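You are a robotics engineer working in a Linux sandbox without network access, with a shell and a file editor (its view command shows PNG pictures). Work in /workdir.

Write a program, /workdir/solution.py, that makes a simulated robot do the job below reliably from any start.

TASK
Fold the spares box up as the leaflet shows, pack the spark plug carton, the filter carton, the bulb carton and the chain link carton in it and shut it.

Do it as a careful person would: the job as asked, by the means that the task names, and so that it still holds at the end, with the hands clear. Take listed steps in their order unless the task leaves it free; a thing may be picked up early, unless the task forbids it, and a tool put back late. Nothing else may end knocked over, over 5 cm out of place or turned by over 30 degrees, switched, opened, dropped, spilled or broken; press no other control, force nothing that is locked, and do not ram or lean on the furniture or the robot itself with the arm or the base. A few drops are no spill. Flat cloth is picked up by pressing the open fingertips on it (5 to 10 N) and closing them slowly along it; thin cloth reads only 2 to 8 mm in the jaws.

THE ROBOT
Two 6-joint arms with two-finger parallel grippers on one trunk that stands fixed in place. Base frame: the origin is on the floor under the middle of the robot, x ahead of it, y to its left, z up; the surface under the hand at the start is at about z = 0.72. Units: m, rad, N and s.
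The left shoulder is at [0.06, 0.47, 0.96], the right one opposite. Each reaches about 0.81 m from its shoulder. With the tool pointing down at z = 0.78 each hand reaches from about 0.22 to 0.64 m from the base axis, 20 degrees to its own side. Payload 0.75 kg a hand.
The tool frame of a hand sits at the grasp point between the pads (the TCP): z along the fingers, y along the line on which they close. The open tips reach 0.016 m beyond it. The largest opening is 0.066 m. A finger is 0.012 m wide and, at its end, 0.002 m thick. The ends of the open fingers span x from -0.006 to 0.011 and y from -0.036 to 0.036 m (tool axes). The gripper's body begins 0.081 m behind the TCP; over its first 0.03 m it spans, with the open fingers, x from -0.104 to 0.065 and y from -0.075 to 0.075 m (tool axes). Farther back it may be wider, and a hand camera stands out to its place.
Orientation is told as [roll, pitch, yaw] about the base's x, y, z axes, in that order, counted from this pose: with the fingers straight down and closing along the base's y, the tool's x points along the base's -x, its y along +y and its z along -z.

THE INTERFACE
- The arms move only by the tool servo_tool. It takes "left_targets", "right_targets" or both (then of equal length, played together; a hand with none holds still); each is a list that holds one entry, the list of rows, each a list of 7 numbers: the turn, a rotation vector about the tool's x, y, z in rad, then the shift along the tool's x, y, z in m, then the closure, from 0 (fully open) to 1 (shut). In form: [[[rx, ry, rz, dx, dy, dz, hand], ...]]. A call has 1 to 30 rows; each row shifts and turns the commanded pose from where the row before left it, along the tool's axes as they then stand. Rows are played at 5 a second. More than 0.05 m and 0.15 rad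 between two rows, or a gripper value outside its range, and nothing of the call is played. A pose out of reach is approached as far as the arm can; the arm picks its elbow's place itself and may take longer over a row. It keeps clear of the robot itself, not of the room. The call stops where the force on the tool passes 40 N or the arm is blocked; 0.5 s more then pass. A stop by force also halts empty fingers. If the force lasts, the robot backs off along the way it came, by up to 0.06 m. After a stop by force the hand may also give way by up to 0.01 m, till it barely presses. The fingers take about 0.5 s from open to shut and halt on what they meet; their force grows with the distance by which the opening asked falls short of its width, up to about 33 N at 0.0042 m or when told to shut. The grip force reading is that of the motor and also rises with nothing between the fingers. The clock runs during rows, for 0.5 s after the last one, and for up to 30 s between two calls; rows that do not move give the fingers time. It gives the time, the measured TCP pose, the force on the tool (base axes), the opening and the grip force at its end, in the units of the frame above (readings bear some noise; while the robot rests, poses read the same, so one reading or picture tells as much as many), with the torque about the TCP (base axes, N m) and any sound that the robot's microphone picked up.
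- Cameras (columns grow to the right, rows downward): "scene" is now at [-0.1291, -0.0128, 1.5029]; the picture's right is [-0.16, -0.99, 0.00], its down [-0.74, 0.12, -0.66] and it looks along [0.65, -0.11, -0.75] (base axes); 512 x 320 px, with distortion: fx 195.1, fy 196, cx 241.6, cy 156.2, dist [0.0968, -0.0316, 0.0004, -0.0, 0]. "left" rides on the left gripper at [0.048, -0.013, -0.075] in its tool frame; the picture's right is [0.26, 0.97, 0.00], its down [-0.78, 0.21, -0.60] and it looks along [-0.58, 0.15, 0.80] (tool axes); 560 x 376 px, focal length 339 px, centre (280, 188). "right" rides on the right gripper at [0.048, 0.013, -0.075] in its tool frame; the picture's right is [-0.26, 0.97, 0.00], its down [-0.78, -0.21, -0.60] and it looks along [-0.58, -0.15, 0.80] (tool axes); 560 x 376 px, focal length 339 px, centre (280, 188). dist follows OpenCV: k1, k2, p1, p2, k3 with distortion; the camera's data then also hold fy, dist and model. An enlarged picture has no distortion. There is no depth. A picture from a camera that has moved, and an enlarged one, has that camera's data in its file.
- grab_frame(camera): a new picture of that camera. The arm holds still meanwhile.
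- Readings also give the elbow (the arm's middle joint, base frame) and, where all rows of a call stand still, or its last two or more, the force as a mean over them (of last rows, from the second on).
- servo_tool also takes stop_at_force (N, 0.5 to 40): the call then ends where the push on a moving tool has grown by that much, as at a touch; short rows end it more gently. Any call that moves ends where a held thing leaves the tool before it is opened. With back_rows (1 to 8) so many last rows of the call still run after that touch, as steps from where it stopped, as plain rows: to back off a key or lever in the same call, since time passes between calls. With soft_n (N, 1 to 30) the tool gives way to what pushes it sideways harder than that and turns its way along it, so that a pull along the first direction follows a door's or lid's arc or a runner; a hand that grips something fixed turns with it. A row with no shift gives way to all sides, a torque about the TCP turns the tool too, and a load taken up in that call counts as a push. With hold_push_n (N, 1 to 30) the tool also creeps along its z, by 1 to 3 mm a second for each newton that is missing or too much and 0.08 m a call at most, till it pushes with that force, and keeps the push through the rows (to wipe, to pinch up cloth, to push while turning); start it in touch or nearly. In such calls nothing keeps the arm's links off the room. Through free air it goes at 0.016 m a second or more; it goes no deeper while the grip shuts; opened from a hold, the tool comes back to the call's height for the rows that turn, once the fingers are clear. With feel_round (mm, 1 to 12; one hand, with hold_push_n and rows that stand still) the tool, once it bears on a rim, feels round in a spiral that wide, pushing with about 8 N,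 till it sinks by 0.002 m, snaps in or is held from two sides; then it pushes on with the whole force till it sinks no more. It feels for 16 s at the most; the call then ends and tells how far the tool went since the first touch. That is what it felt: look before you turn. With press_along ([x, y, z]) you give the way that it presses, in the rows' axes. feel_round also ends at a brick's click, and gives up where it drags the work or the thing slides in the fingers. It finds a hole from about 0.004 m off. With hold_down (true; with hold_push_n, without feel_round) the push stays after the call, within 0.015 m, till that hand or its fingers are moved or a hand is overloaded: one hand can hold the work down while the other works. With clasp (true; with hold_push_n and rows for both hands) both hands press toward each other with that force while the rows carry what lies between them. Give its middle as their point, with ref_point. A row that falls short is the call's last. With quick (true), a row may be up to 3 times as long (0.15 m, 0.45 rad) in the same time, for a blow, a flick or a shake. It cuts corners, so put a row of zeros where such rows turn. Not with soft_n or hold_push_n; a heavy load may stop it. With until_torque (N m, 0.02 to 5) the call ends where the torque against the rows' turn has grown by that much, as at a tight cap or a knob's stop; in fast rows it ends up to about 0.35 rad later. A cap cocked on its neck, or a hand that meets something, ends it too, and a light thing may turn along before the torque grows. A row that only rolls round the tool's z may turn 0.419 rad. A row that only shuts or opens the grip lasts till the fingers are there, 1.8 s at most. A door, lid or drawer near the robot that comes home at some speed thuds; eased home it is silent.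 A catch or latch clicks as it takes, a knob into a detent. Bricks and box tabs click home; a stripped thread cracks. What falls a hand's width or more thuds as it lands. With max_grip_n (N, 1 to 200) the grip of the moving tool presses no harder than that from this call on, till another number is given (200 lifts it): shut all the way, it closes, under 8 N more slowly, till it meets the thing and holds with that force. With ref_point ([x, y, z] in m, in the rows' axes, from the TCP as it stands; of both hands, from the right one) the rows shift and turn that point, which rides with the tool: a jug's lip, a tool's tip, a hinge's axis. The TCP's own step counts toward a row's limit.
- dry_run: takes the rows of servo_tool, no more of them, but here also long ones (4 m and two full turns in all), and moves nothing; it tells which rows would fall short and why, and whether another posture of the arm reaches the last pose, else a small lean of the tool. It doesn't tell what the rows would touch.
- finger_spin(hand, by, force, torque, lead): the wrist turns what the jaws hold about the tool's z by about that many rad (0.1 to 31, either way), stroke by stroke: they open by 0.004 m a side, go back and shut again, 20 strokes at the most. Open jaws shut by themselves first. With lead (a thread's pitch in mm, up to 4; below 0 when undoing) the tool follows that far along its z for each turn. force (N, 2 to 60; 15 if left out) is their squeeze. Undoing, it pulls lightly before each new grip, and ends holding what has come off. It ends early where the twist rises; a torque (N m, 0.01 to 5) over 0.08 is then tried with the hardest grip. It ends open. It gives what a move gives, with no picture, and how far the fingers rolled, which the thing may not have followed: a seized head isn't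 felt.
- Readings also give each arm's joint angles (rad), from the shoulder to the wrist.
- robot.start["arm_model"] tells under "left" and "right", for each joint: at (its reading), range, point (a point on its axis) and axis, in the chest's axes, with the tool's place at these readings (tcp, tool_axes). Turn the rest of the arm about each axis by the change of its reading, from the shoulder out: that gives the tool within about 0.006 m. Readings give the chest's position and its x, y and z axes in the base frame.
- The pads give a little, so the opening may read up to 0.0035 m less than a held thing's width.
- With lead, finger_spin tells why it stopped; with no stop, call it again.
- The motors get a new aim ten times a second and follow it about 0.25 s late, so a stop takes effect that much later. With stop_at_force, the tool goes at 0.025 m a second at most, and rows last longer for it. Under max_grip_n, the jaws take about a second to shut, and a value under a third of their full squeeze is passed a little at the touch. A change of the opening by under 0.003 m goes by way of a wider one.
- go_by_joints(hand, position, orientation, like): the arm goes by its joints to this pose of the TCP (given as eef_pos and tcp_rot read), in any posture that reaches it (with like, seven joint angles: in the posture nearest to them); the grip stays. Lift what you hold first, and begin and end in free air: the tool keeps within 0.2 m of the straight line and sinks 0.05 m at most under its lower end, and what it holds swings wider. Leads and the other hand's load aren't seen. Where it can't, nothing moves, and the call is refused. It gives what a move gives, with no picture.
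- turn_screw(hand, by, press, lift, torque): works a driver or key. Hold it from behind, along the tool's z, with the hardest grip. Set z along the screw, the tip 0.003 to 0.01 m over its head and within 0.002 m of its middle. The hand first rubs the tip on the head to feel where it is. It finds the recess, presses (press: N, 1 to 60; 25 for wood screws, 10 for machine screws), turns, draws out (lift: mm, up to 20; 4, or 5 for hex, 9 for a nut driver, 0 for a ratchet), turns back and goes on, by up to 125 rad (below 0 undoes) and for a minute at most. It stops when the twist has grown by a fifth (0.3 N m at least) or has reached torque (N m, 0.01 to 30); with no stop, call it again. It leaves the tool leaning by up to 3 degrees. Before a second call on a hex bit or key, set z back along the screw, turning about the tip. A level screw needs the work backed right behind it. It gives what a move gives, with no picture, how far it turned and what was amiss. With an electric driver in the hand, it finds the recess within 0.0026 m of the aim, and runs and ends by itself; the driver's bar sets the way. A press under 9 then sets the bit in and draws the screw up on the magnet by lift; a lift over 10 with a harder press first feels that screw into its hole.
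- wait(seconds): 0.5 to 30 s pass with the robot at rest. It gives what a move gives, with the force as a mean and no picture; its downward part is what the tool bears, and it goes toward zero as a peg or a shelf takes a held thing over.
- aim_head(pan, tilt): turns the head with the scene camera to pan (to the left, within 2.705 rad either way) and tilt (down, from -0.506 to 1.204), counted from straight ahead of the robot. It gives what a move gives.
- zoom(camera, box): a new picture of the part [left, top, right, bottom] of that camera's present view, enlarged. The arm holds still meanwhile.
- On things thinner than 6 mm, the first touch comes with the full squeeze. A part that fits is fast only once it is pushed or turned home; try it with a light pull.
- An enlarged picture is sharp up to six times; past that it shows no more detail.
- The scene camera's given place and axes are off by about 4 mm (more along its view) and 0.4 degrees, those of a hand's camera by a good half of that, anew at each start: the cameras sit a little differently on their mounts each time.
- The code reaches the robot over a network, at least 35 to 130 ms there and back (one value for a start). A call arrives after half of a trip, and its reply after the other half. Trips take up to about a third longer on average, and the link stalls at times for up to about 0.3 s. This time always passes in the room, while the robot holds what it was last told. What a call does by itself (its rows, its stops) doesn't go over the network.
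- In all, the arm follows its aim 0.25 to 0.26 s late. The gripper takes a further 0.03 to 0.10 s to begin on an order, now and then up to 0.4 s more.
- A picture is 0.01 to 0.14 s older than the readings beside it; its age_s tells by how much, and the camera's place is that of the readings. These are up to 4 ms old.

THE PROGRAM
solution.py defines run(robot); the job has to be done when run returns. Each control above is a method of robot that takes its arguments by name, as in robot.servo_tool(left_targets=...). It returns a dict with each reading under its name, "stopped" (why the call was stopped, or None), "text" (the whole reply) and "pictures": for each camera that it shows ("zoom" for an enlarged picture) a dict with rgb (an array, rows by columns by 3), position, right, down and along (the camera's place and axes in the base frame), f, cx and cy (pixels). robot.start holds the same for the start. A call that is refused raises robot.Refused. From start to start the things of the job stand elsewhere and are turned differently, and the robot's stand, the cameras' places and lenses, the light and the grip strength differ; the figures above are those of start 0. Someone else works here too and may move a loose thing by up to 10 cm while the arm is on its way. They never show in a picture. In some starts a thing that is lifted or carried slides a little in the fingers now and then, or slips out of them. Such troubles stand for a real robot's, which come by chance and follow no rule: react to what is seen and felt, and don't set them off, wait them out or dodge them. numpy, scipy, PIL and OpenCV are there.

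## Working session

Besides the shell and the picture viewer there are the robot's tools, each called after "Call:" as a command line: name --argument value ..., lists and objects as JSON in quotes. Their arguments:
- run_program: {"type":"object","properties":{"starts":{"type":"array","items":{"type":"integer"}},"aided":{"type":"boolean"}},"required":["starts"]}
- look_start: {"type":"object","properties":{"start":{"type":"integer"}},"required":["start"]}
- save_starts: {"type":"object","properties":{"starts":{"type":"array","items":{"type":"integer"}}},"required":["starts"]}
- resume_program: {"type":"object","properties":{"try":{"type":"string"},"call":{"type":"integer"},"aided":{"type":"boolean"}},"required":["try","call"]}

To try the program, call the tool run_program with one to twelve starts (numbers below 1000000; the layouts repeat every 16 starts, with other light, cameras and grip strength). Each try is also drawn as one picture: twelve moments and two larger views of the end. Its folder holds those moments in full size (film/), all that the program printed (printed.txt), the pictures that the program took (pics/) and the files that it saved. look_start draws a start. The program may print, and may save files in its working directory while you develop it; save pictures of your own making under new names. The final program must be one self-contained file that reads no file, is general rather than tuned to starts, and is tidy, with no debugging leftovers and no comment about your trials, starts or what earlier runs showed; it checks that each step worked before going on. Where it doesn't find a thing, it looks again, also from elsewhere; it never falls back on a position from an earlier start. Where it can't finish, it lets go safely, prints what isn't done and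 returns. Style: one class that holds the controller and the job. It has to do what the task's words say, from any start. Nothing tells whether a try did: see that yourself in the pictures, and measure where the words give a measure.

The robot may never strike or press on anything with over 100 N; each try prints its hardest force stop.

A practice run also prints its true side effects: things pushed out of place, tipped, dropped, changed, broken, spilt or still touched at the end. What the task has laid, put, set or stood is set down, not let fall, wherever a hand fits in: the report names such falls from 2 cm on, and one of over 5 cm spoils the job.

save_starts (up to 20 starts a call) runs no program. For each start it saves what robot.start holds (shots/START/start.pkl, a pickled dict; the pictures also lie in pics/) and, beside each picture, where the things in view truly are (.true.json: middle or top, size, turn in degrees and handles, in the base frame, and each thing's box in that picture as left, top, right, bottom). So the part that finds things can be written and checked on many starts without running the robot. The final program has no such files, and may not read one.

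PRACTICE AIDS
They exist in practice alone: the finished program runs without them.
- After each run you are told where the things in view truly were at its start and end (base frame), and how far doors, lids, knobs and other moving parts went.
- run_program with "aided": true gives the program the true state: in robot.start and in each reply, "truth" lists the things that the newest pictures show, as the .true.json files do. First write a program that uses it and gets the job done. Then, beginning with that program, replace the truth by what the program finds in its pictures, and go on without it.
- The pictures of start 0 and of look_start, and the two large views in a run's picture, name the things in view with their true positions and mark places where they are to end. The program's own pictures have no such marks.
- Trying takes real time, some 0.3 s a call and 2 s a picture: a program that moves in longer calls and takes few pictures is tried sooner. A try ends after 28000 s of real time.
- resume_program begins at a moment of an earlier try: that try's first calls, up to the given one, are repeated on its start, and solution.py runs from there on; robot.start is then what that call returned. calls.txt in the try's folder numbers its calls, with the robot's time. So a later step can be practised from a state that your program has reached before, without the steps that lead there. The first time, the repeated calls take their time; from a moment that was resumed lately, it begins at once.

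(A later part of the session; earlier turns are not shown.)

```bash
cd /workdir && sed -n 420,880p solution.py
```

```text
def sample(image, pixels):
    """Colours at a 2D array of pixel places; NaN outside the picture."""
    pixels = pixels.astype(np.float32)
    return cv2.remap(image, pixels[..., 0], pixels[..., 1], cv2.INTER_LINEAR,
                     borderMode=cv2.BORDER_CONSTANT, borderValue=(np.nan,) * 4)


def largest_patch(mask):
    count, labels, stats, _ = cv2.connectedComponentsWithStats(mask.astype(np.uint8))
    return labels == 1 + stats[1:, cv2.CC_STAT_AREA].argmax() if count > 1 else mask > 0


def on_panels(frames, owners, points):
    return np.einsum('nij,nj->ni', frames[owners, :3, :3], points) + frames[owners, :3, 3]


class BoxPacker:
    """Controls both arms and does the job."""

    def __init__(self, robot):
        self.robot = robot
        self.reply = robot.start
        self.scene = self.bench = self.leaflet = self.table_from = None
        self.cartons, self.balance = {}, {}
        self.fallen = set()
        self.clicks = 0
        self.tries = Counter()
        self.jolted = dict.fromkeys(ARMS, False)
        self.estimate = np.zeros(ESTIMATE_SIZE)
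        self.trend = {arm: np.zeros(6) for arm in ARMS}
        self.sent, self.goal, self.aim = {}, {}, {}
        for arm in ARMS:
            self.rebase(arm, OPEN)

    # ---- Arms ----

    def read_joints(self, arm):
        mirror = -1 if arm == 'left' else 1
        return np.array(self.reply[arm + '_joint angles'])[[0, 1, 3, 4, 5, 6]] * [mirror, 1, 1, mirror, 1, mirror]

    def read_tcp(self, arm):
        axes = Rotation.from_euler('xyz', self.reply[arm + '_tcp_rot']).as_matrix() @ hand_axes(90)
        return pose(1000 * np.array(self.reply[arm + '_eef_pos']), axes)

    def joints(self, arm):
        return self.read_joints(arm) + self.estimate[OFFSETS[arm]]

    def tip(self, arm):
        return tip_pose(arm, self.joints(arm))

    def opening(self, arm):
        return 1000 * self.reply[arm + '_opening']

    def lag(self, arm):
        """From where the fingertips should be to where they are."""
        return (self.tip(arm) - self.goal[arm].pose)[:3, 3]

    def rebase(self, arm, opening):
        """Go on from the measured pose, as the robot does after a stop."""
        self.sent[arm] = tcp_pose(arm, self.read_joints(arm) - sag(arm, self.joints(arm)))
        self.aim[arm] = self.joints(arm)
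        self.goal[arm] = Goal(self.tip(arm), opening, np.zeros(6))

    def swing(self, arm, tip):
        """Go to a pose in free air by joints."""
        tcp = tip @ pose(-TIP, np.eye(3))
        angles = Rotation.from_matrix(tcp[:3, :3] @ hand_axes(90)).as_euler('xyz')
        self.reply = self.robot.go_by_joints(hand=arm, position=(tcp[:3, 3] / 1000).tolist(),
                                             orientation=angles.tolist())
        self.rebase(arm, self.goal[arm].opening)
        self.sent[arm], self.jolted[arm] = tcp, False

    def spaced(self, arm, goals, speed):
        """The goal of each row on the way through some goals."""
        rows = []
        for a, b in zip((self.goal[arm], *goals), goals):
            rotation, shift = step_between(a.pose, b.pose)
            count = max(1, np.linalg.norm(shift) / (speed / 5), np.linalg.norm(rotation) / min(0.11, speed / 500),
                        abs(b.opening - a.opening) / 25, np.linalg.norm(b.wrench[:3] - a.wrench[:3]) / 6)
            rows += [Goal(a.pose @ pose(s * shift, turn(s * rotation)), a.opening + s * (b.opening - a.opening),
                          a.wrench + s * (b.wrench - a.wrench))
                     for s in np.linspace(0, 1, int(np.ceil(count - 1e-6)) + 1)[1:]]
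        return rows

    def command(self, arm, goal, q):
        """The step to send for a goal, led by what friction, sag and the wanted push take from it."""
        give = jacobian(arm, q).T / STIFFNESS[:, None]
        change = q - self.aim[arm] + 0.1 * give @ (goal.wrench - self.goal[arm].wrench)
        self.trend[arm] = np.clip(self.trend[arm] + change / 0.002, -1, 1)
        lead = DEAD_BAND * self.trend[arm] + give @ goal.wrench - sag(arm, q)
        before, self.sent[arm] = self.sent[arm], tcp_pose(arm, q - self.estimate[OFFSETS[arm]] + lead)
        self.goal[arm], self.aim[arm] = goal, q
        return step_between(before, self.sent[arm])

    def servo(self, arm, rows):
        self.reply = self.robot.servo_tool(**{arm + '_targets': [rows]})
        self.clicks += self.reply['text'].count('click')

    def go(self, arm, *goals, speed=150.0, rest=0):
        """Run an arm through some goals; False if they are out of reach, it is stopped, or it loses its hold."""
        goals = self.spaced(arm, goals, speed) + [goals[-1]] * rest
        q = solve_arm(arm, np.array([goal.pose for goal in goals]))
        low, high = np.minimum(LIMITS[0], self.aim[arm] - 0.02), np.maximum(LIMITS[1], self.aim[arm] + 0.02)
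        if ((q < low) | (q > high) | (np.abs(np.diff([self.aim[arm], *q], axis=0)) > 1)).any():
            return False
        done = 0
        while done < len(goals):
            rows, numbers = [], []
            while done < len(goals) and len(rows) < 27:
                rotation, shift = self.command(arm, goals[done], q[done])
                parts = 1 + int(max(np.linalg.norm(rotation) / 0.148, np.linalg.norm(shift) / 49))
                closure = np.clip(1 - goals[done].opening / OPEN, 0, 1)
                rows += [np.r_[rotation / parts, shift @ turn(rotation * n / parts) / (1000 * parts), closure].tolist()
                         for n in range(parts)]
                numbers += [done] * parts
                done += 1
            self.servo(arm, rows)
            if self.reply['stopped'] or 'out of reach' in self.reply['text']:
                self.rebase(arm, self.goal[arm].opening)
                self.jolted[arm] = True
                row = re.search(r'row (\d+).*left the tool', self.reply['stopped'] or '')
                if not row or self.opening(arm) < 1:
                    return False
                done = numbers[min(int(row.group(1)), len(rows)) - 1]  # a flap has only slid off an open finger
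        return True

    def travel(self, arm, goal):
        """Go through free air with the joints turning evenly, arching over whatever is in the way."""
        first, last = self.aim[arm], solve_arm(arm, goal.pose)
        other, = set(ARMS) - {arm}
        things = cKDTree(np.vstack([carry(box_frame(self.estimate), self.box_points()), hand_cloud(self.goal[other])]))

        def route(lift, pull):
            arch = np.array([0, -lift - pull, pull, 0, 0, 0])
            count = 2 + int((np.abs(last - first) / [0.07, 0.07, 0.1, 0.1, 0.1, 0.11]).max() + (2 * lift + pull) / 0.08)
            return [goal._replace(pose=tip_pose(arm, first + s * (last - first) + np.sin(np.pi * s) * arch))
                    for s in np.linspace(0, 1, count)[1:]]

        def air(goals):
            points = np.vstack([hand_cloud(step) for step in [self.goal[arm]] + goals])
            return min(45, things.query(points)[0].min(), self.clearance(points), body_gap(points) - 10,
                       points[:, 2].min() - BENCH_Z)

        routes = [route(lift, pull) for pull in (0, 0.3) for lift in (0, 0.12, 0.25, 0.4)]
        arrived = self.go(arm, *max(routes, key=lambda goals: air(goals) - 0.2 * len(goals)), speed=240)
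        if arrived and (self.jolted[arm] or np.linalg.norm(self.lag(arm)) > 12):
            with suppress(self.robot.Refused):
                self.swing(arm, goal.pose)
        return arrived

    def rise(self, arm, opening=None):
        """Let go of whatever the hand holds and take it up and away."""
        now = self.goal[arm].pose
        loose = Goal(shifted(0, 0, 2) @ now, opening or min(OPEN, self.opening(arm) + 20))
        self.go(arm, loose, rest=2)
        return any(self.go(arm, loose._replace(pose=shifted(0, 0, up) @ now @ shifted(0, 0, -back)), speed=90)
                   for back, up in ((20, 90), (60, 50), (90, 0), (40, 0)))

    # ---- Seeing ----

    def view(self, camera, picture):
        axes = np.stack([picture['right'], picture['down'], picture['along']], 1)
        place = pose(1000 * np.array(picture['position']), Rotation.from_matrix(axes).as_matrix())
        if camera != 'scene':
            place = np.linalg.inv(self.read_tcp(camera)) @ place
        return View(camera, np.asarray(picture['rgb'], np.float32), picture['f'],
                    np.array([picture['cx'], picture['cy']]) - 0.5,
                    {arm: self.read_joints(arm) for arm in ARMS}, place)

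    def hand_view(self, arm):
        return self.view(arm, self.robot.grab_frame(camera=arm)['pictures'][arm])

    def scene_view(self, point, width):
        """An enlarged scene picture round a point, about `width` mm across."""
        scene, size = self.scene, np.array(self.scene['rgb'].shape[1::-1])
        ray = np.asarray(point) / 1000 - scene['position']
        flat = np.array([ray @ scene['right'], ray @ scene['down']]) / (ray @ scene['along'])
        flat *= 1 + scene['dist'][0] * (flat @ flat) + scene['dist'][1] * (flat @ flat) ** 2
        half = size / 2 * min(1.0, width * scene['f'] / (1000 * (ray @ scene['along']) * size[0]))
        middle = np.clip(flat * [scene['f'], scene['fy']] + [scene['cx'], scene['cy']], half, size - half)
        box = np.r_[middle - half, middle + half].tolist()
        return self.view('scene', self.robot.zoom(camera='scene', box=box)['pictures']['zoom'])

    def top_view(self, view, low, high, height, cell):
        """The picture laid on a level plane; rows run along x and columns along y."""
        x, y = np.meshgrid(np.arange(low[0], high[0], cell), np.arange(low[1], high[1], cell), indexing='ij')
        points = np.stack([x, y, np.full_like(x, BENCH_Z + height)], -1)
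        return sample(view.rgb, project(view, camera_pose(view, self.estimate), points))

    def match_blank(self, view, middle, reach, yaws):
        """Best match of the flat blank's outline near a place: its score and x, y, yaw."""
        cell, radius = 3.0, 104
        low = np.asarray(middle) - reach - radius * cell
        top = cv2.GaussianBlur(self.top_view(view, low, 2 * np.asarray(middle) - low, CARD, cell), (3, 3), 0.7)
        gx, gy = (np.nan_to_num(np.gradient(np.log(top + 20), axis=k)) for k in (0, 1))
        energy = (gx * gx + gy * gy).sum(2) + 0.01
        field = np.dstack([(gx * gx - gy * gy).sum(2) / energy, (2 * gx * gy).sum(2) / energy])
        field = cv2.GaussianBlur(field.astype(np.float32), (0, 0), 0.8)
        cut = MARK_BEYOND < 0
        best = (-1.0, None)
        for yaw in yaws:
            cells = np.round(MARK_POINT[cut] @ about([0, 0, 1], yaw).T / cell).astype(int) + radius
            twice = 2 * (bearing(MARK_NORMAL[cut].T) + yaw)
            template = np.zeros((2 * radius + 1, 2 * radius + 1, 2), np.float32)
            template[cells[:, 0], cells[:, 1]] = np.stack([cos(twice), sin(twice)], 1)
            scores = cv2.matchTemplate(field, template, cv2.TM_CCORR) / cut.sum()
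            if scores.max() > best[0]:
                best = scores.max(), np.r_[low + cell * (np.array(np.unravel_index(scores.argmax(), scores.shape))
                                                         + radius), yaw]
        return best

    @staticmethod
    def seen_marks(view, estimate):
        """The edge marks that a view should show: their numbers, blank places, pixels and pixel normals."""
        frames, camera = panel_frames(estimate), camera_pose(view, estimate)
        eyes = np.einsum('nji,nj->ni', frames[:, :3, :3], camera[:3, 3] - frames[:, :3, 3])
        facing = np.sign(eyes[:, 2] - CARD / 2)
        bent = np.einsum('ni,ni->n', frames[MARK_OWNER, :3, 2], frames[MARK_BEYOND, :3, 2]) < 0.8
        numbers = np.flatnonzero((MARK_BEYOND < 0) | bent)
        owners = MARK_OWNER[numbers]
        local = MARK_POINT[numbers] + np.outer(facing[owners], [0, 0, CARD / 2])
        points = on_panels(frames, owners, local)
        rays = unit(eyes[owners] - local)
        seen = (np.abs(rays[:, 2]) > 0.1) | ((rays * MARK_NORMAL[numbers]).sum(1) > 0)
        for k, panel in enumerate(PANELS.values()):
            there = (points - frames[k, :3, 3]) @ frames[k, :3, :3]
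            behind = np.flatnonzero(seen & (facing[k] * (there[:, 2] - CARD / 2) < 0) & (MARK_BEYOND[numbers] != k))
            ray = eyes[k] - there[behind]
            seen[behind] = ~within(panel.outline, there[behind] + ray * (CARD / 2 - there[behind, 2:]) / ray[:, 2:])
        pixels = project(view, camera, points)
        seen &= ((pixels > 4) & (pixels < np.array(view.rgb.shape[1::-1]) - 5)).all(1)
        numbers, owners, local, pixels = numbers[seen], owners[seen], local[seen], pixels[seen]
        along, out = (project(view, camera, on_panels(frames, owners, local + way)) - pixels
                      for way in (np.cross(MARK_NORMAL[numbers], [0, 0, 1]), MARK_NORMAL[numbers]))
        normals = unit(along[:, ::-1] * [1, -1] + 1e-9)
        return numbers, local, pixels, normals * np.sign((normals * out).sum(1))[:, None]

    def find_edges(self, view, estimate, reach):
        """Look for an edge up to `reach` pixels either side of each mark."""
        numbers, local, pixels, normals = self.seen_marks(view, estimate)
        if not len(numbers):
            return numbers, local, pixels, normals
        offsets = np.arange(-reach - 1.5, reach + 1.6, 0.5)
        profile = np.log(sample(view.rgb, pixels[:, None] + offsets[:, None] * normals[:, None]) + 60)
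        change = profile[:, 2:] - profile[:, :-2]
        inside = np.isfinite(change).all((1, 2))
        change = np.nan_to_num(change)
        away = (change[..., 0] < 0) | (change[..., 2] > 2 * change[..., 0])
        strength = np.linalg.norm(change, axis=2) * away
        rows, peak = np.arange(len(numbers)), 1 + strength[:, 1:-1].argmax(1)
        before, top, after = (strength[rows, peak + k] for k in (-1, 0, 1))
        curve = np.minimum(4 * (before - 2 * top + after), -1e-6)
        shift = offsets[peak + 1] + np.clip((before - after) / curve, -0.5, 0.5)
        good = inside & (top > 0.06)
        return numbers[good], local[good], (pixels + shift[:, None] * normals)[good], normals[good]

    @staticmethod
    def misfit(views, edges, estimate):
        frames = panel_frames(estimate)
        return np.concatenate([
            ((project(view, camera_pose(view, estimate), on_panels(frames, MARK_OWNER[numbers], local)) - pixels)
             * normals).sum(1) for view, (numbers, local, pixels, normals) in zip(views, edges)])

    def adjust(self, views, edges, estimate, prior, spread, scale):
        """Robust least squares on the entries of the estimate that have a spread."""
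        free = np.flatnonzero(spread)
        estimate = estimate.copy()
        for _ in range(2):
            misfit = self.misfit(views, edges, estimate)
            slopes = np.stack([(self.misfit(views, edges, estimate + np.eye(ESTIMATE_SIZE)[k] * spread[k] * 1e-3)
                                - misfit) / 1e-3 for k in free], 1)
            off, step = (estimate - prior)[free] / spread[free], np.zeros(len(free))
            for _ in range(6):
                weighted = slopes.T * (0.4 / max(scale, 1) ** 2 / (1 + ((misfit + slopes @ step) / scale) ** 2))
                step = -np.linalg.solve(weighted @ slopes + np.eye(len(free)), weighted @ misfit + off)
            estimate[free] += step * spread[free]
        return estimate

    def fit(self, views, prior, spread, reaches=(8, 5, 3, 2)):
        estimate = prior
        for reach in reaches:
            edges = [self.find_edges(view, estimate, reach) for view in views]
            estimate = self.adjust(views, edges, estimate, prior, spread, reach / 4)
        return estimate, edges

    def blank_edges(self, view):
        """The flat blank's edges in a view whose camera may be far from where it is thought to be."""
        guess, spread = self.estimate.copy(), np.zeros(ESTIMATE_SIZE)
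        guess[PLACE] = self.match_blank(view, guess[:2], 36, guess[2] + np.arange(-8, 8.1, 1))[1]
        spread[MOUNT[view.camera]] = [0.05] * 3 + [10] * 3
        return self.fit([view], guess, spread, (12, 8, 5, 3, 2))[1][0]

    def find_blank(self):
        """Find the flat blank with the scene camera, which turns to look round if need be."""
        for pan in (-0.12, -0.45, 0.2):
            self.reply = self.robot.aim_head(pan=pan, tilt=0.82)
            self.scene = self.robot.grab_frame(camera='scene')['pictures']['scene']
            middle = turn_z(pan) @ [410, -130, BENCH_Z]
            score, place = self.match_blank(self.scene_view(middle, 900), middle[:2], 230, np.arange(0, 360, 2.0))
            if score > 0.2:
                self.estimate = np.r_[place, self.estimate[3:]]
                return
        raise RuntimeError('the flat box is not to be seen')

    def calibrate(self, views):
        """Get joint offsets, camera mounts and colour casts from views of the flat blank; False if they disagree."""
        prior, spread = np.zeros(ESTIMATE_SIZE), np.zeros(ESTIMATE_SIZE)
        prior[PLACE], spread[PLACE] = self.estimate[PLACE], [30, 30, 5]
        spread[MOUNT['scene']] = [0.007] * 3 + [4, 4, 8]
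        for arm in ARMS:
            spread[OFFSETS[arm]] = [0.005, 0.005, 0.007, 0.03, 0.03, 0.04]
            spread[MOUNT[arm]] = [0.004] * 3 + [2.2] * 3
        estimate, edges = prior, [self.blank_edges(view) for view in views]
        for scale in (20, 4, 1, 0.5):
            estimate = self.adjust(views, edges, estimate, prior, spread, scale)
        for reach in (5, 3):
            edges = [self.find_edges(view, estimate, reach) for view in views]
            estimate = self.adjust(views, edges, estimate, prior, spread, reach / 5)
        misfits = [np.median(np.abs(np.r_[self.misfit([view], [found], estimate), 9]))
                   for view, found in zip(views, edges)]
        if np.percentile(misfits, 75) > 1.2:
            return False
        self.estimate = estimate
        for camera in MOUNT:
            card = np.vstack([view.rgb[self.silhouette(view, estimate) > 0] for view in views if view.camera == camera])
            card = card[card[:, 0] > np.maximum(1.15 * card[:, 2], 0.6 * card[:, 0].max())]
            card = card[card[:, 0] <= max(250, np.percentile(card[:, 0], 5))]
            self.balance[camera] = CARD_COLOUR / np.median(card / card[:, :1], 0)
        return True

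    @staticmethod
    def edge_fields(view):
        """For each pixel off the robot, finely and coarsely: cos and sin of twice its edge's angle, and contrast."""
        rgb = cv2.GaussianBlur(view.rgb, (0, 0), 0.7)
        gy, gx = np.gradient(np.log(rgb + 30), axis=(0, 1))
        energy = (gx * gx + gy * gy).sum(2)
        total = energy + max(0.0025, 8 * np.median(energy))
        robot = (rgb[..., 0] < 0.42 * np.percentile(rgb[..., 0], 90)) & (rgb[..., 0] < 1.25 * rgb[..., 2] + 4)
        clear = 1 - cv2.dilate(cv2.erode(robot.astype(np.float32), np.ones((4, 4))), np.ones((10, 10)))
        field = np.dstack([(gx * gx - gy * gy).sum(2), (2 * gx * gy).sum(2), energy - 0.3 * total])
        return [cv2.GaussianBlur((field * (clear / total)[..., None]).astype(np.float32), (0, 0), blur)
                for blur in (1, 3)]

    def agreement(self, view, field, estimate, step=1):
        """A function that tells how well the box, folded as estimated, fits a view at each of some places."""
        numbers = self.seen_marks(view, estimate)[0][::step]
        frame, camera = box_frame(estimate), camera_pose(view, estimate)
        points, ends = (on_panels(panel_frames(estimate), MARK_OWNER[numbers],
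                                  MARK_POINT[numbers] + np.cross(MARK_NORMAL[numbers], [0, 0, k])) for k in (0, 1))
        depth = seen_from(camera, points)[:, 2]
        x, y = (project(view, camera, ends) - project(view, camera, points)).T * depth / view.f
        length, sharers = np.hypot(x, y) + 1e-6, 1 + (MARK_BEYOND[numbers] >= 0)
        weights = np.stack([y * y - x * x, -2 * x * y, length ** 2], 1) / (length * sharers)[:, None]

        def at(places):
            if not len(points):
                return np.zeros(len(places))
            pixels = project(view, camera, carry(standing(places), seen_from(frame, points)))
            return step * (np.nan_to_num(sample(field, pixels)) * weights).sum((1, 2))

        return at

    def scorer(self, sights, estimate, coarse=False):
        """A function that tells how well the box fits some views with their edge fields at each of some places."""
        fits = [self.agreement(view, fields[coarse], estimate, 4 if coarse else 1) for view, fields in sights]
        return lambda places: sum(fit(places) for fit in fits)

    def located(self, sights, estimate, reach=0):
        """The estimate with the box at the place, near by or within some reach, that fits best."""
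        if reach:
            spans = np.array([reach, reach, 27])
            place, _ = search(self.scorer(sights, estimate, True), estimate[PLACE], spans, spans // [5, 5, 3], 1)
            estimate = np.r_[place, estimate[3:]]
        return np.r_[search(self.scorer(sights, estimate), estimate[PLACE], [5, 5, 3], 4, 2)[0], estimate[3:]]

    @staticmethod
    def silhouette(view, estimate):
        mask, camera = np.zeros(view.rgb.shape[:2], np.uint8), camera_pose(view, estimate)
        for frame, panel in zip(panel_frames(estimate), PANELS.values()):
            cv2.fillPoly(mask, [np.int32(8 * project(view, camera, carry(frame, panel.outline)))], 1, shift=3)
        return mask

    def card_likeness(self, view, estimate):
        """For each pixel, from -1 to 1, how much more common its colour is on the box than round it."""
        red, green, blue = np.moveaxis(np.log(cv2.GaussianBlur(view.rgb, (0, 0), 1.5) + 4), 2, 0)
        shape = (24, 24, 24)
        bins = np.ravel_multi_index(np.int32([(red - 2.5) * 7, (red - green) * 40, (green - blue) * 25]), shape, 'clip')
        on_box = self.silhouette(view, estimate) > 0
        shares = [np.bincount(bins[part], minlength=np.prod(shape)) / (part.sum() + 1) for part in (on_box, ~on_box)]
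        on, off = (gaussian_filter(share.reshape(shape), 0.6).ravel() for share in shares)
        return np.float32((on - off) / (on + off + 1e-4))[bins]

    def measure(self, views, other, doubtful):
        """Find the box's place and folds, starting from the estimate or another. Doubtful folds may have any angle."""
        sights, guesses = [(view, self.edge_fields(view)) for view in views], np.unique([self.estimate, other], axis=0)
        fixed = SHUT_FRONT if self.front_is_shut() and 'front' not in doubtful else {}
        groups = [group for group in FOLD_GROUPS if group[0] not in fixed
                  and (group[0] in doubtful or guesses[:, HINGE[group[0]]].any())]

        def fit(estimate, coarse=False):
            return self.scorer(sights, estimate, coarse)(estimate[None, PLACE])[0]

        def score(estimate, coarse=False):
            covered = sum(card.ravel() @ self.silhouette(view, estimate).ravel() for view, card in zip(views, cards))
            surprise = np.minimum(np.abs(estimate - guesses).min(0), 30)[3:].sum()
            return fit(estimate, coarse) + 0.025 * covered - 0.1 * surprise

        def refolded(estimate, group, steps, coarse=False):
            ways = np.array([FOLDS[name] for name in group])
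            trials = estimate + grid(*[steps] * len(group)) @ ways
            angles = trials[:, ways.any(0)]
            front, rim, inner = (trials[:, HINGE[name]] for name in ('front', 'rim', 'inner'))
            possible = ((angles > -3) & (angles < 115)).all(1) & ((front > 80) | (rim + inner < 115))
            return sorted([estimate, *trials[possible]], key=lambda trial: -score(trial, coarse))

        best = max((self.located(sights, guess, 110) for guess in guesses), key=fit)
        cards = [self.card_likeness(view, best) for view in views]
        for group in groups:
            if group[0] in doubtful:
                starts = [best] + refolded(best, group, np.arange(-240, 240, 4 * len(group)), True)[:5]
                best = max((refolded(start, group, np.arange(-4, 5, 2))[0] for start in starts), key=score)
                best = self.located(sights, best)
        for steps in (np.arange(-12, 13, 3), np.arange(-2, 3)):
            for group in groups:
                best = refolded(best, group, steps)[0]
            best = self.located(sights, best)
        self.estimate = best
        if self.front_is_shut():
            self.estimate = folded(best, SHUT_FRONT)
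        return fit(best)

    def box_view(self, focus=None):
        """A scene picture of the box, shifted toward a point in its frame."""
        points = self.box_points()
        middle = (points.min(0) + points.max(0)) / 2
        return self.scene_view(carry(box_frame(self.estimate), middle if focus is None else (middle + focus) / 2), 520)

    def seek_box(self):
        """Search a wide scene picture for the box, turned any way."""
        view = self.scene_view(carry(box_frame(self.estimate), [0, 40, 0]), 950)
        sights = [(view, self.edge_fields(view))]
        guesses = [self.located(sights, self.estimate + yaw * np.eye(ESTIMATE_SIZE)[2], 200)
                   for yaw in range(-180, 180, 45)]
        self.estimate = max(guesses, key=lambda guess: self.scorer(sights, guess)(guess[None, PLACE])[0])

    def box_stays(self):
        """Whether the scene camera still shows the box where it was."""
        view = self.box_view()
        sights = [(view, self.edge_fields(view))]
        places = np.array([self.estimate[PLACE], self.located(sights, self.estimate, 110)[PLACE]])
        here, there = self.scorer(sights, self.estimate)(places)
        return np.linalg.norm(places[1] - places[0]) < 6 or there < max(1.5 * here, 100)

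    def find_rectangle(self, view, image, frame, size, guess, spans):
        """Where a rectangle that stands in `frame` on the bench is brightest against its surroundings."""
        rings = np.array([[*(np.array(size) / 2 + out) * side, 0] for out in (-24, -12, -3, 3, 12, 24)
                          for t in np.linspace(-1, 1, 15) for side in ((t, 1), (t, -1), (1, t), (-1, t))])
        weights, camera = np.repeat([2.0, -2], len(rings) // 2) / len(rings), camera_pose(view, self.estimate)

        def contrast(places):
```

```bash
cd /workdir && sed -n 880,1300p solution.py
```

```text
        def contrast(places):
            return np.nan_to_num(sample(image, project(view, camera, carry(standing(places) @ frame, rings)))) @ weights

        return search(contrast, np.array(guess), spans, 11)

    def find_room(self):
        """Find the bench, the leaflet on it, and where the pale table that is level with it begins."""
        view = self.scene_view([520, -30, BENCH_Z + 40], 1500)
        rgb = cv2.GaussianBlur(view.rgb, (0, 0), 0.8) + 8
        warmth = np.clip(np.log(rgb[..., 0] / rgb[..., 2]), 0.1, 0.5)
        light = rgb[..., 2] / np.percentile(rgb[..., 2], 97)
        place, _ = self.find_rectangle(view, warmth, np.eye(4), BENCH, [460, -80, 45], [200, 200, 25])
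        self.bench = standing(place)
        length, depth, height = LEAFLET
        face = pose([0, depth / 4, height / 2], about([1, 0, 0], bearing([-depth / 2, height])))
        size, guess = (length, np.hypot(depth / 2, height)), [*carry(self.bench, [280, -90, 0])[:2], place[2]]
        place, _ = self.find_rectangle(view, np.clip(light, 0.4, 0.85) - warmth, face, size, guess, [140, 140, 20])
        self.leaflet = standing(place)
        along = np.arange(-60, -BENCH[0] / 2, -5)
        strip = carry(self.bench, grid(along, np.arange(-330, -229, 20), [0])).reshape(len(along), -1, 3)
        red = np.nan_to_num(np.median(sample(rgb[..., 0], project(view, camera_pose(view, self.estimate), strip)), 1))
        self.table_from = along[np.argmax(red < 0.75 * np.median(red[:20]))] + 10

    def carton_outline(self, view, name, area, size):
        """Pixels on the hull of a carton's colour within an area; None if there is too little of it."""
        rgb = np.float32(cv2.GaussianBlur(view.rgb, (0, 0), 0.7) * self.balance[view.camera] / 255)
        hue, saturation, value = cv2.split(cv2.cvtColor(rgb, cv2.COLOR_RGB2HSV))
        camera, (low, high) = camera_pose(view, self.estimate), CARTONS[name][1]
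        palest = np.full(hue.shape, 0.2)
        if low < 60 < high:  # yellow must be told from the card, which is paler or browner
            box = project(view, camera, carry(box_frame(self.estimate), 1.1 * self.box_points()))
            cv2.fillConvexPoly(palest, cv2.convexHull(box.astype(np.int32)), 0.42)
            palest = np.maximum(palest, (64 - hue) / 40)
        rays = np.dstack([(np.dstack(np.indices(hue.shape)[::-1]) - view.centre) / view.f, np.ones_like(hue)])
        depth = (BENCH_Z + 22 - camera[2, 3]) / np.minimum(rays @ camera[2, :3], -0.05)
        there = (np.abs(seen_from(area, carry(camera, depth[..., None] * rays))[..., :2]) < np.array(size) / 2).all(2)
        mask = ((hue - low) % 360 < high - low) & (saturation > palest) & (saturation * value > 0.15) & there
        patch = largest_patch(cv2.morphologyEx(mask.astype(np.uint8), cv2.MORPH_CLOSE, np.ones((9, 9))))
        if ((depth[patch] / view.f) ** 2).sum() > 200:
            return cv2.convexHull(np.argwhere(patch)[:, ::-1].copy())[:, 0]

    def fit_carton(self, name, views, area, size, bases=(0,)):
        """The carton, on one of its sides and at one of some heights, that best explains its outlines in views."""
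        ways = np.stack([cos(np.arange(0, 360, 10)), sin(np.arange(0, 360, 10))])
        seen = [(view, camera_pose(view, self.estimate), outline) for view in views
                for outline in [self.carton_outline(view, name, area, size)] if outline is not None]
        if not seen:
            return None

        def match(stance, base, places):
            points, total = carry(standing(places), corners(stance) + [0, 0, base]), 0
            for view, camera, outline in seen:
                over = (outline @ ways).max(0) + 0.3 - (project(view, camera, points) @ ways).max(1)
                over *= seen_from(camera, points[0, 0])[2] / view.f
                total -= np.where(over > 0, over, np.log1p(np.abs(over))).mean(1) / len(seen)
            return total

        view, camera, outline = seen[0]
        ray = camera[:3, :3] @ [*((outline.min(0) + outline.max(0)) / 2 - view.centre) / view.f, 1]
        fits = []
        for order, doubt in (((0, 1, 2), 0), ((0, 2, 1), 0.35), ((1, 2, 0), 0.5)):
            for base in bases:
                stance = np.array(CARTONS[name][0], float)[list(order)]
                guess = np.r_[(camera[:3, 3] + ray * (BENCH_Z + base + stance[2] / 2 - camera[2, 3]) / ray[2])[:2], 0]
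                place, score = search(partial(match, stance, base), guess, [18, 18, 90], 6, 4)
                fits.append((score - doubt - base / 20, Carton(standing(place) @ shifted(0, 0, base), stance)))
        return max(fits, key=lambda fit: fit[0])[1]

    # ---- Finding room ----

    def clearance(self, points, without=()):
        """Least distance of points from the leaflet and the cartons that lie about."""
        x, y, z = np.moveaxis(seen_from(self.leaflet, points), -1, 0)
        length, depth, height = LEAFLET * [0.5, 0.5, 1]
        gaps = [np.maximum(np.abs(x) - length, (np.abs(y) * height + (z - height) * depth) / np.hypot(depth, height))]
        for name, carton in self.cartons.items():
            if name not in without:
                gaps.append(block_gap(seen_from(carton.frame, points), carton.size * [-0.5, -0.5, -1],
                                      carton.size * [0.5, 0.5, 1]))
        return np.min(gaps, 0).min(-1)

    def footing(self, points):
        """How far points lie, at the least, inside the edge of the bench and of the table beside it."""
        u, v, _ = np.moveaxis(seen_from(self.bench, points), -1, 0)
        bench = np.minimum(BENCH[0] / 2 - np.abs(u), BENCH[1] / 2 - np.abs(v))
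        return np.maximum(bench, np.minimum(u - self.table_from, BENCH[1] / 2 - v)).min(-1)

    def ease(self, arm, goals, frames, without=()):
        """How much room an arm has left for goals carried by each frame, as they are and flipped."""
        result = []
        for flip in (0, 1):
            turned = placed(np.eye(4), goals, flip)
            q = solve_arm(arm, frames[:, None] @ np.array([goal.pose for goal in turned]))
            q[..., 5] = np.unwrap(q[..., 5])
            room = 100 * np.minimum(q - EASY[0], EASY[1] - q).min((1, 2))
            cloud = np.vstack([hand_cloud(goal) for goal in turned])
            cloud = cloud[np.unique(np.round(cloud / 16), axis=0, return_index=True)[1]] if len(frames) > 50 else cloud
            for part in np.array_split(np.flatnonzero(room > -10), 1 + (room > -10).sum() // 300):
                points = carry(frames[part], cloud)
                room[part] = np.min([room[part], body_gap(points) - 26, self.clearance(points, without) - 3], 0)
            result.append(room)
        return np.stack(result, 1)

    def ease_of(self, strokes, places):
        """How much room there is for some strokes with the box at each of some places."""
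        return np.min([self.ease(arm, goals, standing(places), self.inside()).max(1)
                       for arm, goals in by_arm(strokes).items()], 0)

    def box_points(self):
        """Points along the edges of the box as it is folded now, in its own frame."""
        points = on_panels(panel_frames(self.estimate), MARK_OWNER[::5], MARK_POINT[::5])
        return seen_from(box_frame(self.estimate), points)

    def space(self, places):
        """How far the box would be from other things at each of some places."""
        points = carry(standing(places), self.box_points())
        return np.minimum(self.clearance(points, self.inside()), body_gap(points))

    def inside(self):
        """The names of the cartons that lie in the box."""
        return [name for name, carton in self.cartons.items()
                if (np.abs(seen_from(box_frame(self.estimate), carton.frame[:3, 3])[:2]) < (80, 62)).all()]

    def room_for(self, task, places):
        """How much room there is for the best way to do a task, with the box at each of some places."""
        room = self.footing(carry(standing(places), FLOOR_RESTS + task.rests)) + 10
        if task.lifts_lid:
            room = np.minimum(room, body_gap(carry(standing(places), OVER_LID)) - 20)
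        firm = room > 0
        if firm.any():
            room[firm] = np.minimum(room[firm], np.max([self.ease_of(way, places[firm]) for way in task.ways], 0))
        return room

    def stations(self, stages, turns, margin):
        """Places for the box, best first, where as much as can be of the coming stages of tasks can be done."""
        here = self.estimate[PLACE]
        places = grid(np.arange(290, 620, 18), np.arange(-500, 0, 18), here[2] + turns)
        places = places[self.footing(carry(standing(places), FLOOR_RESTS)) > 0]
        places = places[self.space(places) > 3 * margin - 3]
        done, room, open_to = np.zeros(len(places)), np.full(len(places), 22.0), np.arange(len(places))
        for stage in stages:
            rooms = np.array([self.room_for(task, places[open_to]) for task in stage])
            done[open_to] += (rooms > margin).sum(0)
            room[open_to] = np.minimum(room[open_to], np.where(rooms > margin, rooms, 99).min(0))
            open_to = open_to[(rooms > margin).all(0)]
        off_bench = np.abs(seen_from(self.bench, standing(places)[:, :3, 3])[:, 1]) - 120
        turning, straying = (25, 20) if self.front_is_shut() else (18, 9)
        merit = (12 * done + room - np.linalg.norm((places - here) / [50, 50, turning], axis=1)
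                 - np.maximum(off_bench, 0) / straying - np.maximum(340 - places[:, 0], 0) / 4)
        return places[done > 0][np.argsort(-merit[done > 0])]

    def holds(self):
        """The ways to take hold of the box as it is now: goals that come to it, the hold, and what the jaws read."""
        def by_wall(frame, angle, width):
            points = arc(angle, 48) + (0, 62), arc(angle, 48) - (0, 6), arc(angle, 22)
            return [astride(frame, point, 0, 40) for point in points], astride(frame, (0, 19), 0, 0), width

        def by_friction(closing):
            off_plate = max(260 - self.estimate[0], 0) * box_frame(self.estimate)[0, :3]
            *come, hold = [touch(off_plate + [-30, -30, up], hand_axes(closing), OPEN, 0, press)
                           for up, press in ((110, 0), (15, 0), (2, 0), (0, 12))]
            return come, hold, None

        ways = [by_wall(crease(('side', side)), self.angle(('side', side)), ONE_CARD)
                for side in (1, -1) if self.angle(('side', side)) > 55 and self.lid_slope() < 55]
        if self.front_is_shut():
            ways.append(by_wall(crease('front') @ pose([-3.5, 0, 0], np.eye(3)), 90, DOUBLE_WALL))
        return ways or [by_friction(closing) for closing in (0, 90)]

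    def haul(self, target, slack):
        """Strokes that take the box to a place, cutting corners by `slack` at most; None if there are none."""
        here, frame = self.estimate[PLACE], box_frame(self.estimate)
        share = np.linspace(0, 1, 8 + int(abs(target[2] - here[2]) / 8))[:, None]
        for bow in (0, 70, 35, 105, 140):
            path = here + share * (target - here) - bow * np.sin(np.pi * share) * self.bench[:3, 0]
            space, footing = self.space(path), self.footing(carry(standing(path), np.array(FLOOR_RESTS) / 2))
            if space.min() + slack < min(space[0], space[-1], 14) - 2 or footing.min() + slack < min(footing[0], 0):
                continue
            shifts, ways = np.linalg.inv(frame) @ standing(path), []
            for come, hold, width in self.holds():
                lift = shifted(0, 0, min(5 + 10 * self.tries['haul'], 25) if width else 1)
                if width and self.lid_slope() < 5:  # a flat lid droops, and would catch on the bench's edge
                    lift = lift @ hinged('front', -6)
                lifted = [placed(shift @ lift, [hold])[0] for shift in shifts]
                ways.append([Stroke(come, 130), Stroke([hold], 50, rest=3, width=width),
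                             Stroke(lifted, 80, width=width, hauls=True),
                             Stroke(placed(shifts[-1], [hold, hold, come[-1]] + come[::-1]), 130)])
            for arm in ARMS[::-1]:
                ways = [[stroke._replace(arm=arm) for stroke in way] for way in ways]
                rooms = [self.ease_of(way, here[None])[0] for way in ways]
                if max(rooms) > 1:
                    return ways[np.argmax(np.minimum(rooms, 25))]

    def outlooks(self, arm, point, distance, leans=(0,)):
        """Goals within easy reach from which a hand's camera sees a point between the open fingers."""
        hands = [hand_axes(closing, toward, lean) for lean in leans for toward in range(0, 360, 60 if lean else 360)
                 for closing in range(0, 360, 20)]
        goals = [Goal(pose(point - distance * axes @ SIGHT[arm], axes)) for axes in hands]
        return [goal for goal in goals if self.ease(arm, [goal], np.eye(4)[None])[0, 0] > 15]

    # ---- Hand work on the box, as strokes in the box's frame ----

    @staticmethod
    def pry_side(side, span, height):
        """Catch a flat back ear between a fingertip on its edge and one in its slit; roll it up with its side."""
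        at = partial(astride, crease(('side', side), 86))
        caught = -43 / 34
        return [Stroke([at((57, 110), -7, span, 1), at((57, 14), -7, span, 1)], 150),
                Stroke([at((57, height), -7, span, 1), at((43, height - 0.2), -6.5, span, 1, 2)], 40),
                Stroke([at((36, height / 2 - 0.7), -2, span, 1, 5), at((35 - span, 0), -0.5, span, -1, 18)],
                       10, rest=1),
                Stroke([at((-7, 0), 0, 34, caught, 18)], 150, rest=3, width=(39.3, 52)),
                Stroke([at((-7, 0.4), 20, 34, caught, 16), at((-7, 1.4), 55, 34, caught, 10)], 50),
                Stroke([at((-7, 2.4), 53, 60, -1), at((-11, 30), 45, OPEN, -1), at((-11, 100), 0, OPEN, -1)])]

    @staticmethod
    def bend_flap(name, angle, top, back):
        """Grip a side, a wing or the tuck by its free edge and fold it to `top`, from where it springs back."""
        frame, length = flap(name, back)
        angle, grip = (0, 40) if angle < 15 else (angle, max(angle, 50))

        def under(fold, opening, out=0, gap=0, up=0):
            point = arc(fold, length) + arc(grip, out - BITE, CARD / 2 + gap) + (0, up)
            return astride(frame, point, grip - 90, opening, 1)

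        come = [under(angle, 38, 36, 8, 80), under(angle, 38, 36, 8), under(angle, 36, 12, 8), under(angle, 32, 2, 4)]
        shut = [under(fold, BITE * np.tan(np.radians(grip - fold)) + slack)
                for fold, slack in ((angle, 8), ((angle + grip) / 2, 3))]
        bend = [holding(name, 0, fold, press=5) for fold in np.linspace(grip + 8, top, 7)]
        unbend = [holding(name, 0, fold) for fold in np.linspace(top, sprung(top), 4)[1:]]
        return [Stroke(come), Stroke(shut + [holding(name, back, grip)], 45, rest=3, width=ONE_CARD),
                Stroke(bend, 60, hold=SETTING, width=ONE_CARD), Stroke(unbend + leaving(name, back, sprung(top)), 75)]

    @staticmethod
    def flatten_wing(name, back, press):
        """With one fingertip pinning the lid, lay a standing wing down with the other: it then rests leaning inward."""
        at = partial(astride, flap(name, 0)[0])

        def pushing(fold, radius, force=press):
            reach = arc(fold, radius, CARD / 2) - (-46, 1.8)
            return at((-46, 1.4), bearing(reach), np.linalg.norm(reach), -1, force)

        raised = 127 * sin(back)
        come = [at(point, 6, OPEN, -1) for point in ((-36, 120), (-36, 10 + raised), (-46, 4 + raised), (-46, 2))]
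        push = [pushing(100, 32), pushing(125, 32), pushing(150, 30), pushing(168, 28)]
        return [Stroke(come), Stroke([at((-46, 1.4), 6, OPEN, -1, press - 6)], rest=1),
                Stroke(push, 50, rest=2, hold=SETTING),
                Stroke([pushing(140, 28, 26), pushing(100, 28, 18), at((-46, 2), 15, OPEN, -1),
                        holding(name, 0, 95, 40)]),
                Stroke([holding(name, 0, 95)] * 3 + leaving(name, back, 95))]

    @staticmethod
    def fold_ear(side, end):
        """With one fingertip pinning the floor, sweep an ear in with the other and pinch it there."""
        outward, inward, top = np.array([0.0, end, 0]), np.array([-side, 0.0, 0]), 146

        def along(fold):
            return sin(fold) * inward + cos(fold) * outward

        def at(fold, opening, height, press=0, tilt=4, lean=0):
            pin = [side * 86.6, end * 68.4, height] + 44 * along(top) - 1.5 * along(top - 90)
            slant = -tilt * along(fold - 90) - lean * along(fold)
            axes = hand_axes(bearing(along(fold - 90)), bearing(slant), np.linalg.norm(slant))
            return touch(pin, axes, opening, -1, press)

        sweep = ((60, 66, 4, 20), (80, 60, 4, 14), (100, 48, 5, 8),
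                 (120, 34, 5, 0), (136, 20, 4, 0), (top + 3, 4, 2, 0))
        return [Stroke([at(44, OPEN, 110, lean=20), at(44, OPEN, 14, lean=20)], 150),
                Stroke([at(44, OPEN, 3.5, lean=20), at(44, OPEN, 3.5, 24, lean=20)], 50),
                Stroke([at(fold, opening, 2 + lean / 14, 24, tilt, lean) for fold, opening, tilt, lean in sweep],
                       80, rest=1, hold=SETTING),
                Stroke([at(top - 8, 24, 2, 14), at(top - 20, 46, 2, 14), at(top - 36, OPEN, 2, 12),
                        at(top - 36, OPEN, 4), at(top - 36, OPEN, 110)])]

    @staticmethod
    def tip_tray(come, grip, width, wall, top, press):
        """Crease a wall by tipping the tray over it while it lies on the bench."""
        def tipped(angles, force):
            return [Goal(hinged(wall, -angle) @ grip.pose, 0, np.array([0, 0, -force, 0, 0, 0])) for angle in angles]

        angles = np.linspace(0, top, int(top / 10) + 2)
        return [Stroke(come, 150), Stroke([come[-1]._replace(opening=0)], rest=3, width=width),
                Stroke(tipped(angles, press), 80, hold=SETTING), Stroke(tipped(angles[::-1], press / 2), 80),
                Stroke(come[-1:] + come[::-1], 150)]

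    def crease_front(self, side, wall, ear):
        hinge, along = np.array([side * (86.6 + 28 * cos(wall)), 68.4, 0]), np.array([-side * sin(ear), cos(ear), 0])
        come = [touch(hinge + 38 * along + [0, 0, height], hand_axes(bearing(along) + 90), 40) for height in (110, 23)]
        grip = touch(hinge + [-38 * side, 0, 23], hand_axes(-90 * side), 0)
        return self.tip_tray(come, grip, ONE_CARD, 'front', 90, 5)

    def crease_back(self, top, press):
        come = [astride(crease('front'), (-3.5, height), 0, 40) for height in (110, 22)]
        return self.tip_tray(come, come[-1], DOUBLE_WALL, 'back', top, press)

    @staticmethod
    def pinch_front():
        """With a fingertip on the hanging inner wall, pinch it against the front wall till its tabs go home."""
        at = partial(astride, crease('front'))
        down = [at((-25, 22), 6, 37, -1, 5)] + [at((-26, 4), 10, 35, -1, 5)] * 2
        return [Stroke(down + [at((-7, 7), 10, 0, 0, 3)], 55, rest=4, width=(6, 24)),
                Stroke([at((-6, 7), 0, 0), at((-5, 6), 12, 0, 0, 5), at((-5, 6), 12, 0, 0, 5)] * 3, 55, rest=2),
                Stroke([at((-6, 14), 0, 20), at((-20, 16), 0, OPEN), at((-20, 110), 0, OPEN)], 150)]

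    def roll_front(self, front, curl):
        """Roll the inner wall over the ears and hand it from one fingertip to the other."""
        at, now = partial(astride, crease('front')), (front, curl / 2, curl / 2)

        def rolled(folds, opening, radius=14, shift=(0, 0), press=0):
            a, b, c = np.cumsum(folds)
            return at(arc(a, 48) + arc(b, 6.9) + arc(c, radius) + shift, c - 90, opening, 0, press)

        roll = [rolled(folds, 0, shift=(-press / 2, 0), press=press) for folds, press in
                (((70, 5, 5), 3), ((87, 10, 10), 6), ((89, 14, 13), 14), ((90, 28, 20), 14), ((90, 56, 10), 14))]
        push = [at((-28, 52), lean, opening, 1, 12) for lean, opening in ((66, 26), (52, 46), (15, 46), (-25, 44))]
        swap = ([at((-28, 52), lean, 12, 1, 12) for lean in (-25, -25, 15)]
                + [at((-34, 42), lean, opening, -1, 9) for lean, opening in ((30, 16), (24, 64))])
        down = [at((-29, 35), 12, 64, -1, 9)] + [at((-25, 24), 2, 64, -1, 7)] * 2
        return [Stroke([rolled(now, 44, 62, (0, 30)), rolled(now, 44, 54), rolled(now, 44)]),
                Stroke([rolled(now, 0)], rest=3, width=ONE_CARD),
                *[Stroke(goals, 55) for goals in (roll, push, swap, down)], *self.pinch_front()]

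    def push_front(self, spot, toward):
        """With the left hand pinning the lid, push over an inner wall that is too limp to lever the front wall."""
        at = partial(astride, crease('front'), finger=1)
        pin = [touch([*spot, height], hand_axes(toward - 90, toward, 30), OPEN, 0, press)
               for height, press in ((110, 0), (15, 0), (5, 0), (4, 22))]
        push = [at((1, 33), -55, 52), at((1, 33), -25, 40, press=6), at((1, 33), 0, 37, press=8)]
        return [Stroke(pin, rest=1, arm='left'), Stroke([at((115, height), -55, 52) for height in (100, 25)]),
                Stroke(push, 55), *self.pinch_front(), Stroke(pin[::-1], arm='left')]

    @staticmethod
    def press_down(press, closing=0, lean=0):
        """Press on the front wall's rim; with the hand turned, one fingertip presses the lid level with it."""
        axes = hand_axes(closing, closing + 90, lean)
        *come, pressing = [touch([0, OPEN / 2 * sin(closing) - 65, height], axes, OPEN, 0, force)
                           for height, force in ((120, 0), (60, 0), (52, 0), (50, press))]
        return [Stroke(come, 80), Stroke([pressing], rest=2, hold=SETTING), Stroke(come[::-1])]

    @staticmethod
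    def raise_by_lid(slope):
        """Goals that bring a fingertip under the straight lid and sweep it up."""
        return [astride(crease('back'), arc(angle, radius), -55, OPEN, -1) for angle, radius in
                ((slope - 4, 260), (slope - 7, 165), (slope, 165), (60, 160), (80, 150), (86, 125), (95, 92))]

    @staticmethod
    def raise_by_crease():
        """Goals that push a creased lid up near its crease; pushed farther out, its wings hook on the ears."""
        return [astride(crease('back'), point, -50, opening, -1) for point, opening in
                (((150, 130), 40), ((110, 53), 40), ((31, 53), 40), ((10, 60), 44), ((-16, 63), 48))]

    @staticmethod
    def shut_lid(raising, tuck):
        """The right hand raises the lid and backs its crease; the left stops the box, then tucks the lid in."""
        front, back = partial(astride, crease('front')), partial(astride, crease('back'))
        slide = 8  # raising the lid pushes the box so far forward

        def on_lid(lid, point, lean, *rest):
            frame = shifted(0, -slide, 0) @ hinged('back', 89.5) @ hinged('lid', lid) @ crease('tuck')
            return astride(frame, point, lean - 89 - lid, *rest)

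        def pinching(lid, fold, lean, opening=None, clear=0):
            point = arc(fold, 26, CARD / 2)
            return on_lid(lid, point + (clear, 0), lean, opening or (point[1] + CARD / 2) / sin(lean + 91 - lid), -1)

        def pressing(lid, lean, opening, press=0):
            return on_lid(lid, (-26, -CARD / 2), lean, opening, 1, press)

        near = [pinching(lid, tuck, 22, 54, 6) for lid in (38, 53)]
        left = partial(Stroke, speed=60, rest=1, arm='left')
        return [left([front(point, -45, 0) for point in ((25, 110), (25, 25), (5, 25))], speed=100),
                Stroke(raising[:2]), Stroke(raising[2:], 70),
                Stroke([back((-5, 35), -45, OPEN, 1)], 60, retreat=raising[::-1]),
                left([front((30, 30), -45, 0), front((30, 155), -30, 0)] + near),
                left([pinching(57, 76, 22, 46, 1), pinching(60, 96, 22, 40), pinching(62, 118, 22)],
                     retreat=near[::-1]),
                left([pinching(71, 118, 27), pinching(79, 115, 34)], retreat=near[::-1]),
                left([pressing(80.5, 20, 37), pressing(82, 0, 44), pressing(89.5, 0, 44, 4)],
                     speed=35, hold=SETTING, retreat=[pressing(55, 15, 44)]),
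                Stroke([back((30, 60), -45, OPEN, 1), back((60, 150), -45, OPEN, 1)], 150),
                left([pressing(85, 0, 44), pressing(55, 15, 44)])]

    # ---- The job ----

    def angle(self, name):
        return self.estimate[HINGE[name]]

    def front_is_shut(self):
        return self.angle('front') > 80 and self.angle('rim') + self.angle('inner') > 165

    def lid_gap(self):
        """The angle by which the lid is short of lying level on the box."""
        return 180 - self.angle('back') - self.angle('lid')

    def lid_slope(self):
        """The angle at which the lid's middle is seen from the foot of the back wall."""
        return bearing(arc(self.angle('back'), 48) + arc(self.angle('back') + self.angle('lid'), 110))

    def survey(self):
        """Find everything, and learn from the flat blank where the hands and cameras truly are."""
        for arm in ARMS:
            self.swing(arm, pose(HOME[arm], hand_axes(90)))
        for extra in range(4):
            self.find_blank()
            self.find_room()
            frame, views = box_frame(self.estimate), [self.box_view()]
            for arm, spot in (('left', [0, -70, 0]), ('right', [0, 30, 0])):
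                point = carry(frame, spot)
                goals = [goal for distance in (200, 280) for goal in self.outlooks(arm, point, distance, (0, 25))
                         if goal.pose[2, 3] > BENCH_Z + 130]
                for goal in self.spread_out(arm, goals or self.outlooks(arm, point, 380, (15, 30)), 5 + extra):
                    self.travel(arm, goal)
                    views.append(self.hand_view(arm))
                self.go_home(arm)
            if self.box_stays() and self.calibrate(views + [self.box_view()]):
                self.find_room()
                return self.find_cartons()
        raise RuntimeError('the cameras do not agree on where the box is')

    @staticmethod
    def spread_out(arm, goals, count):
```

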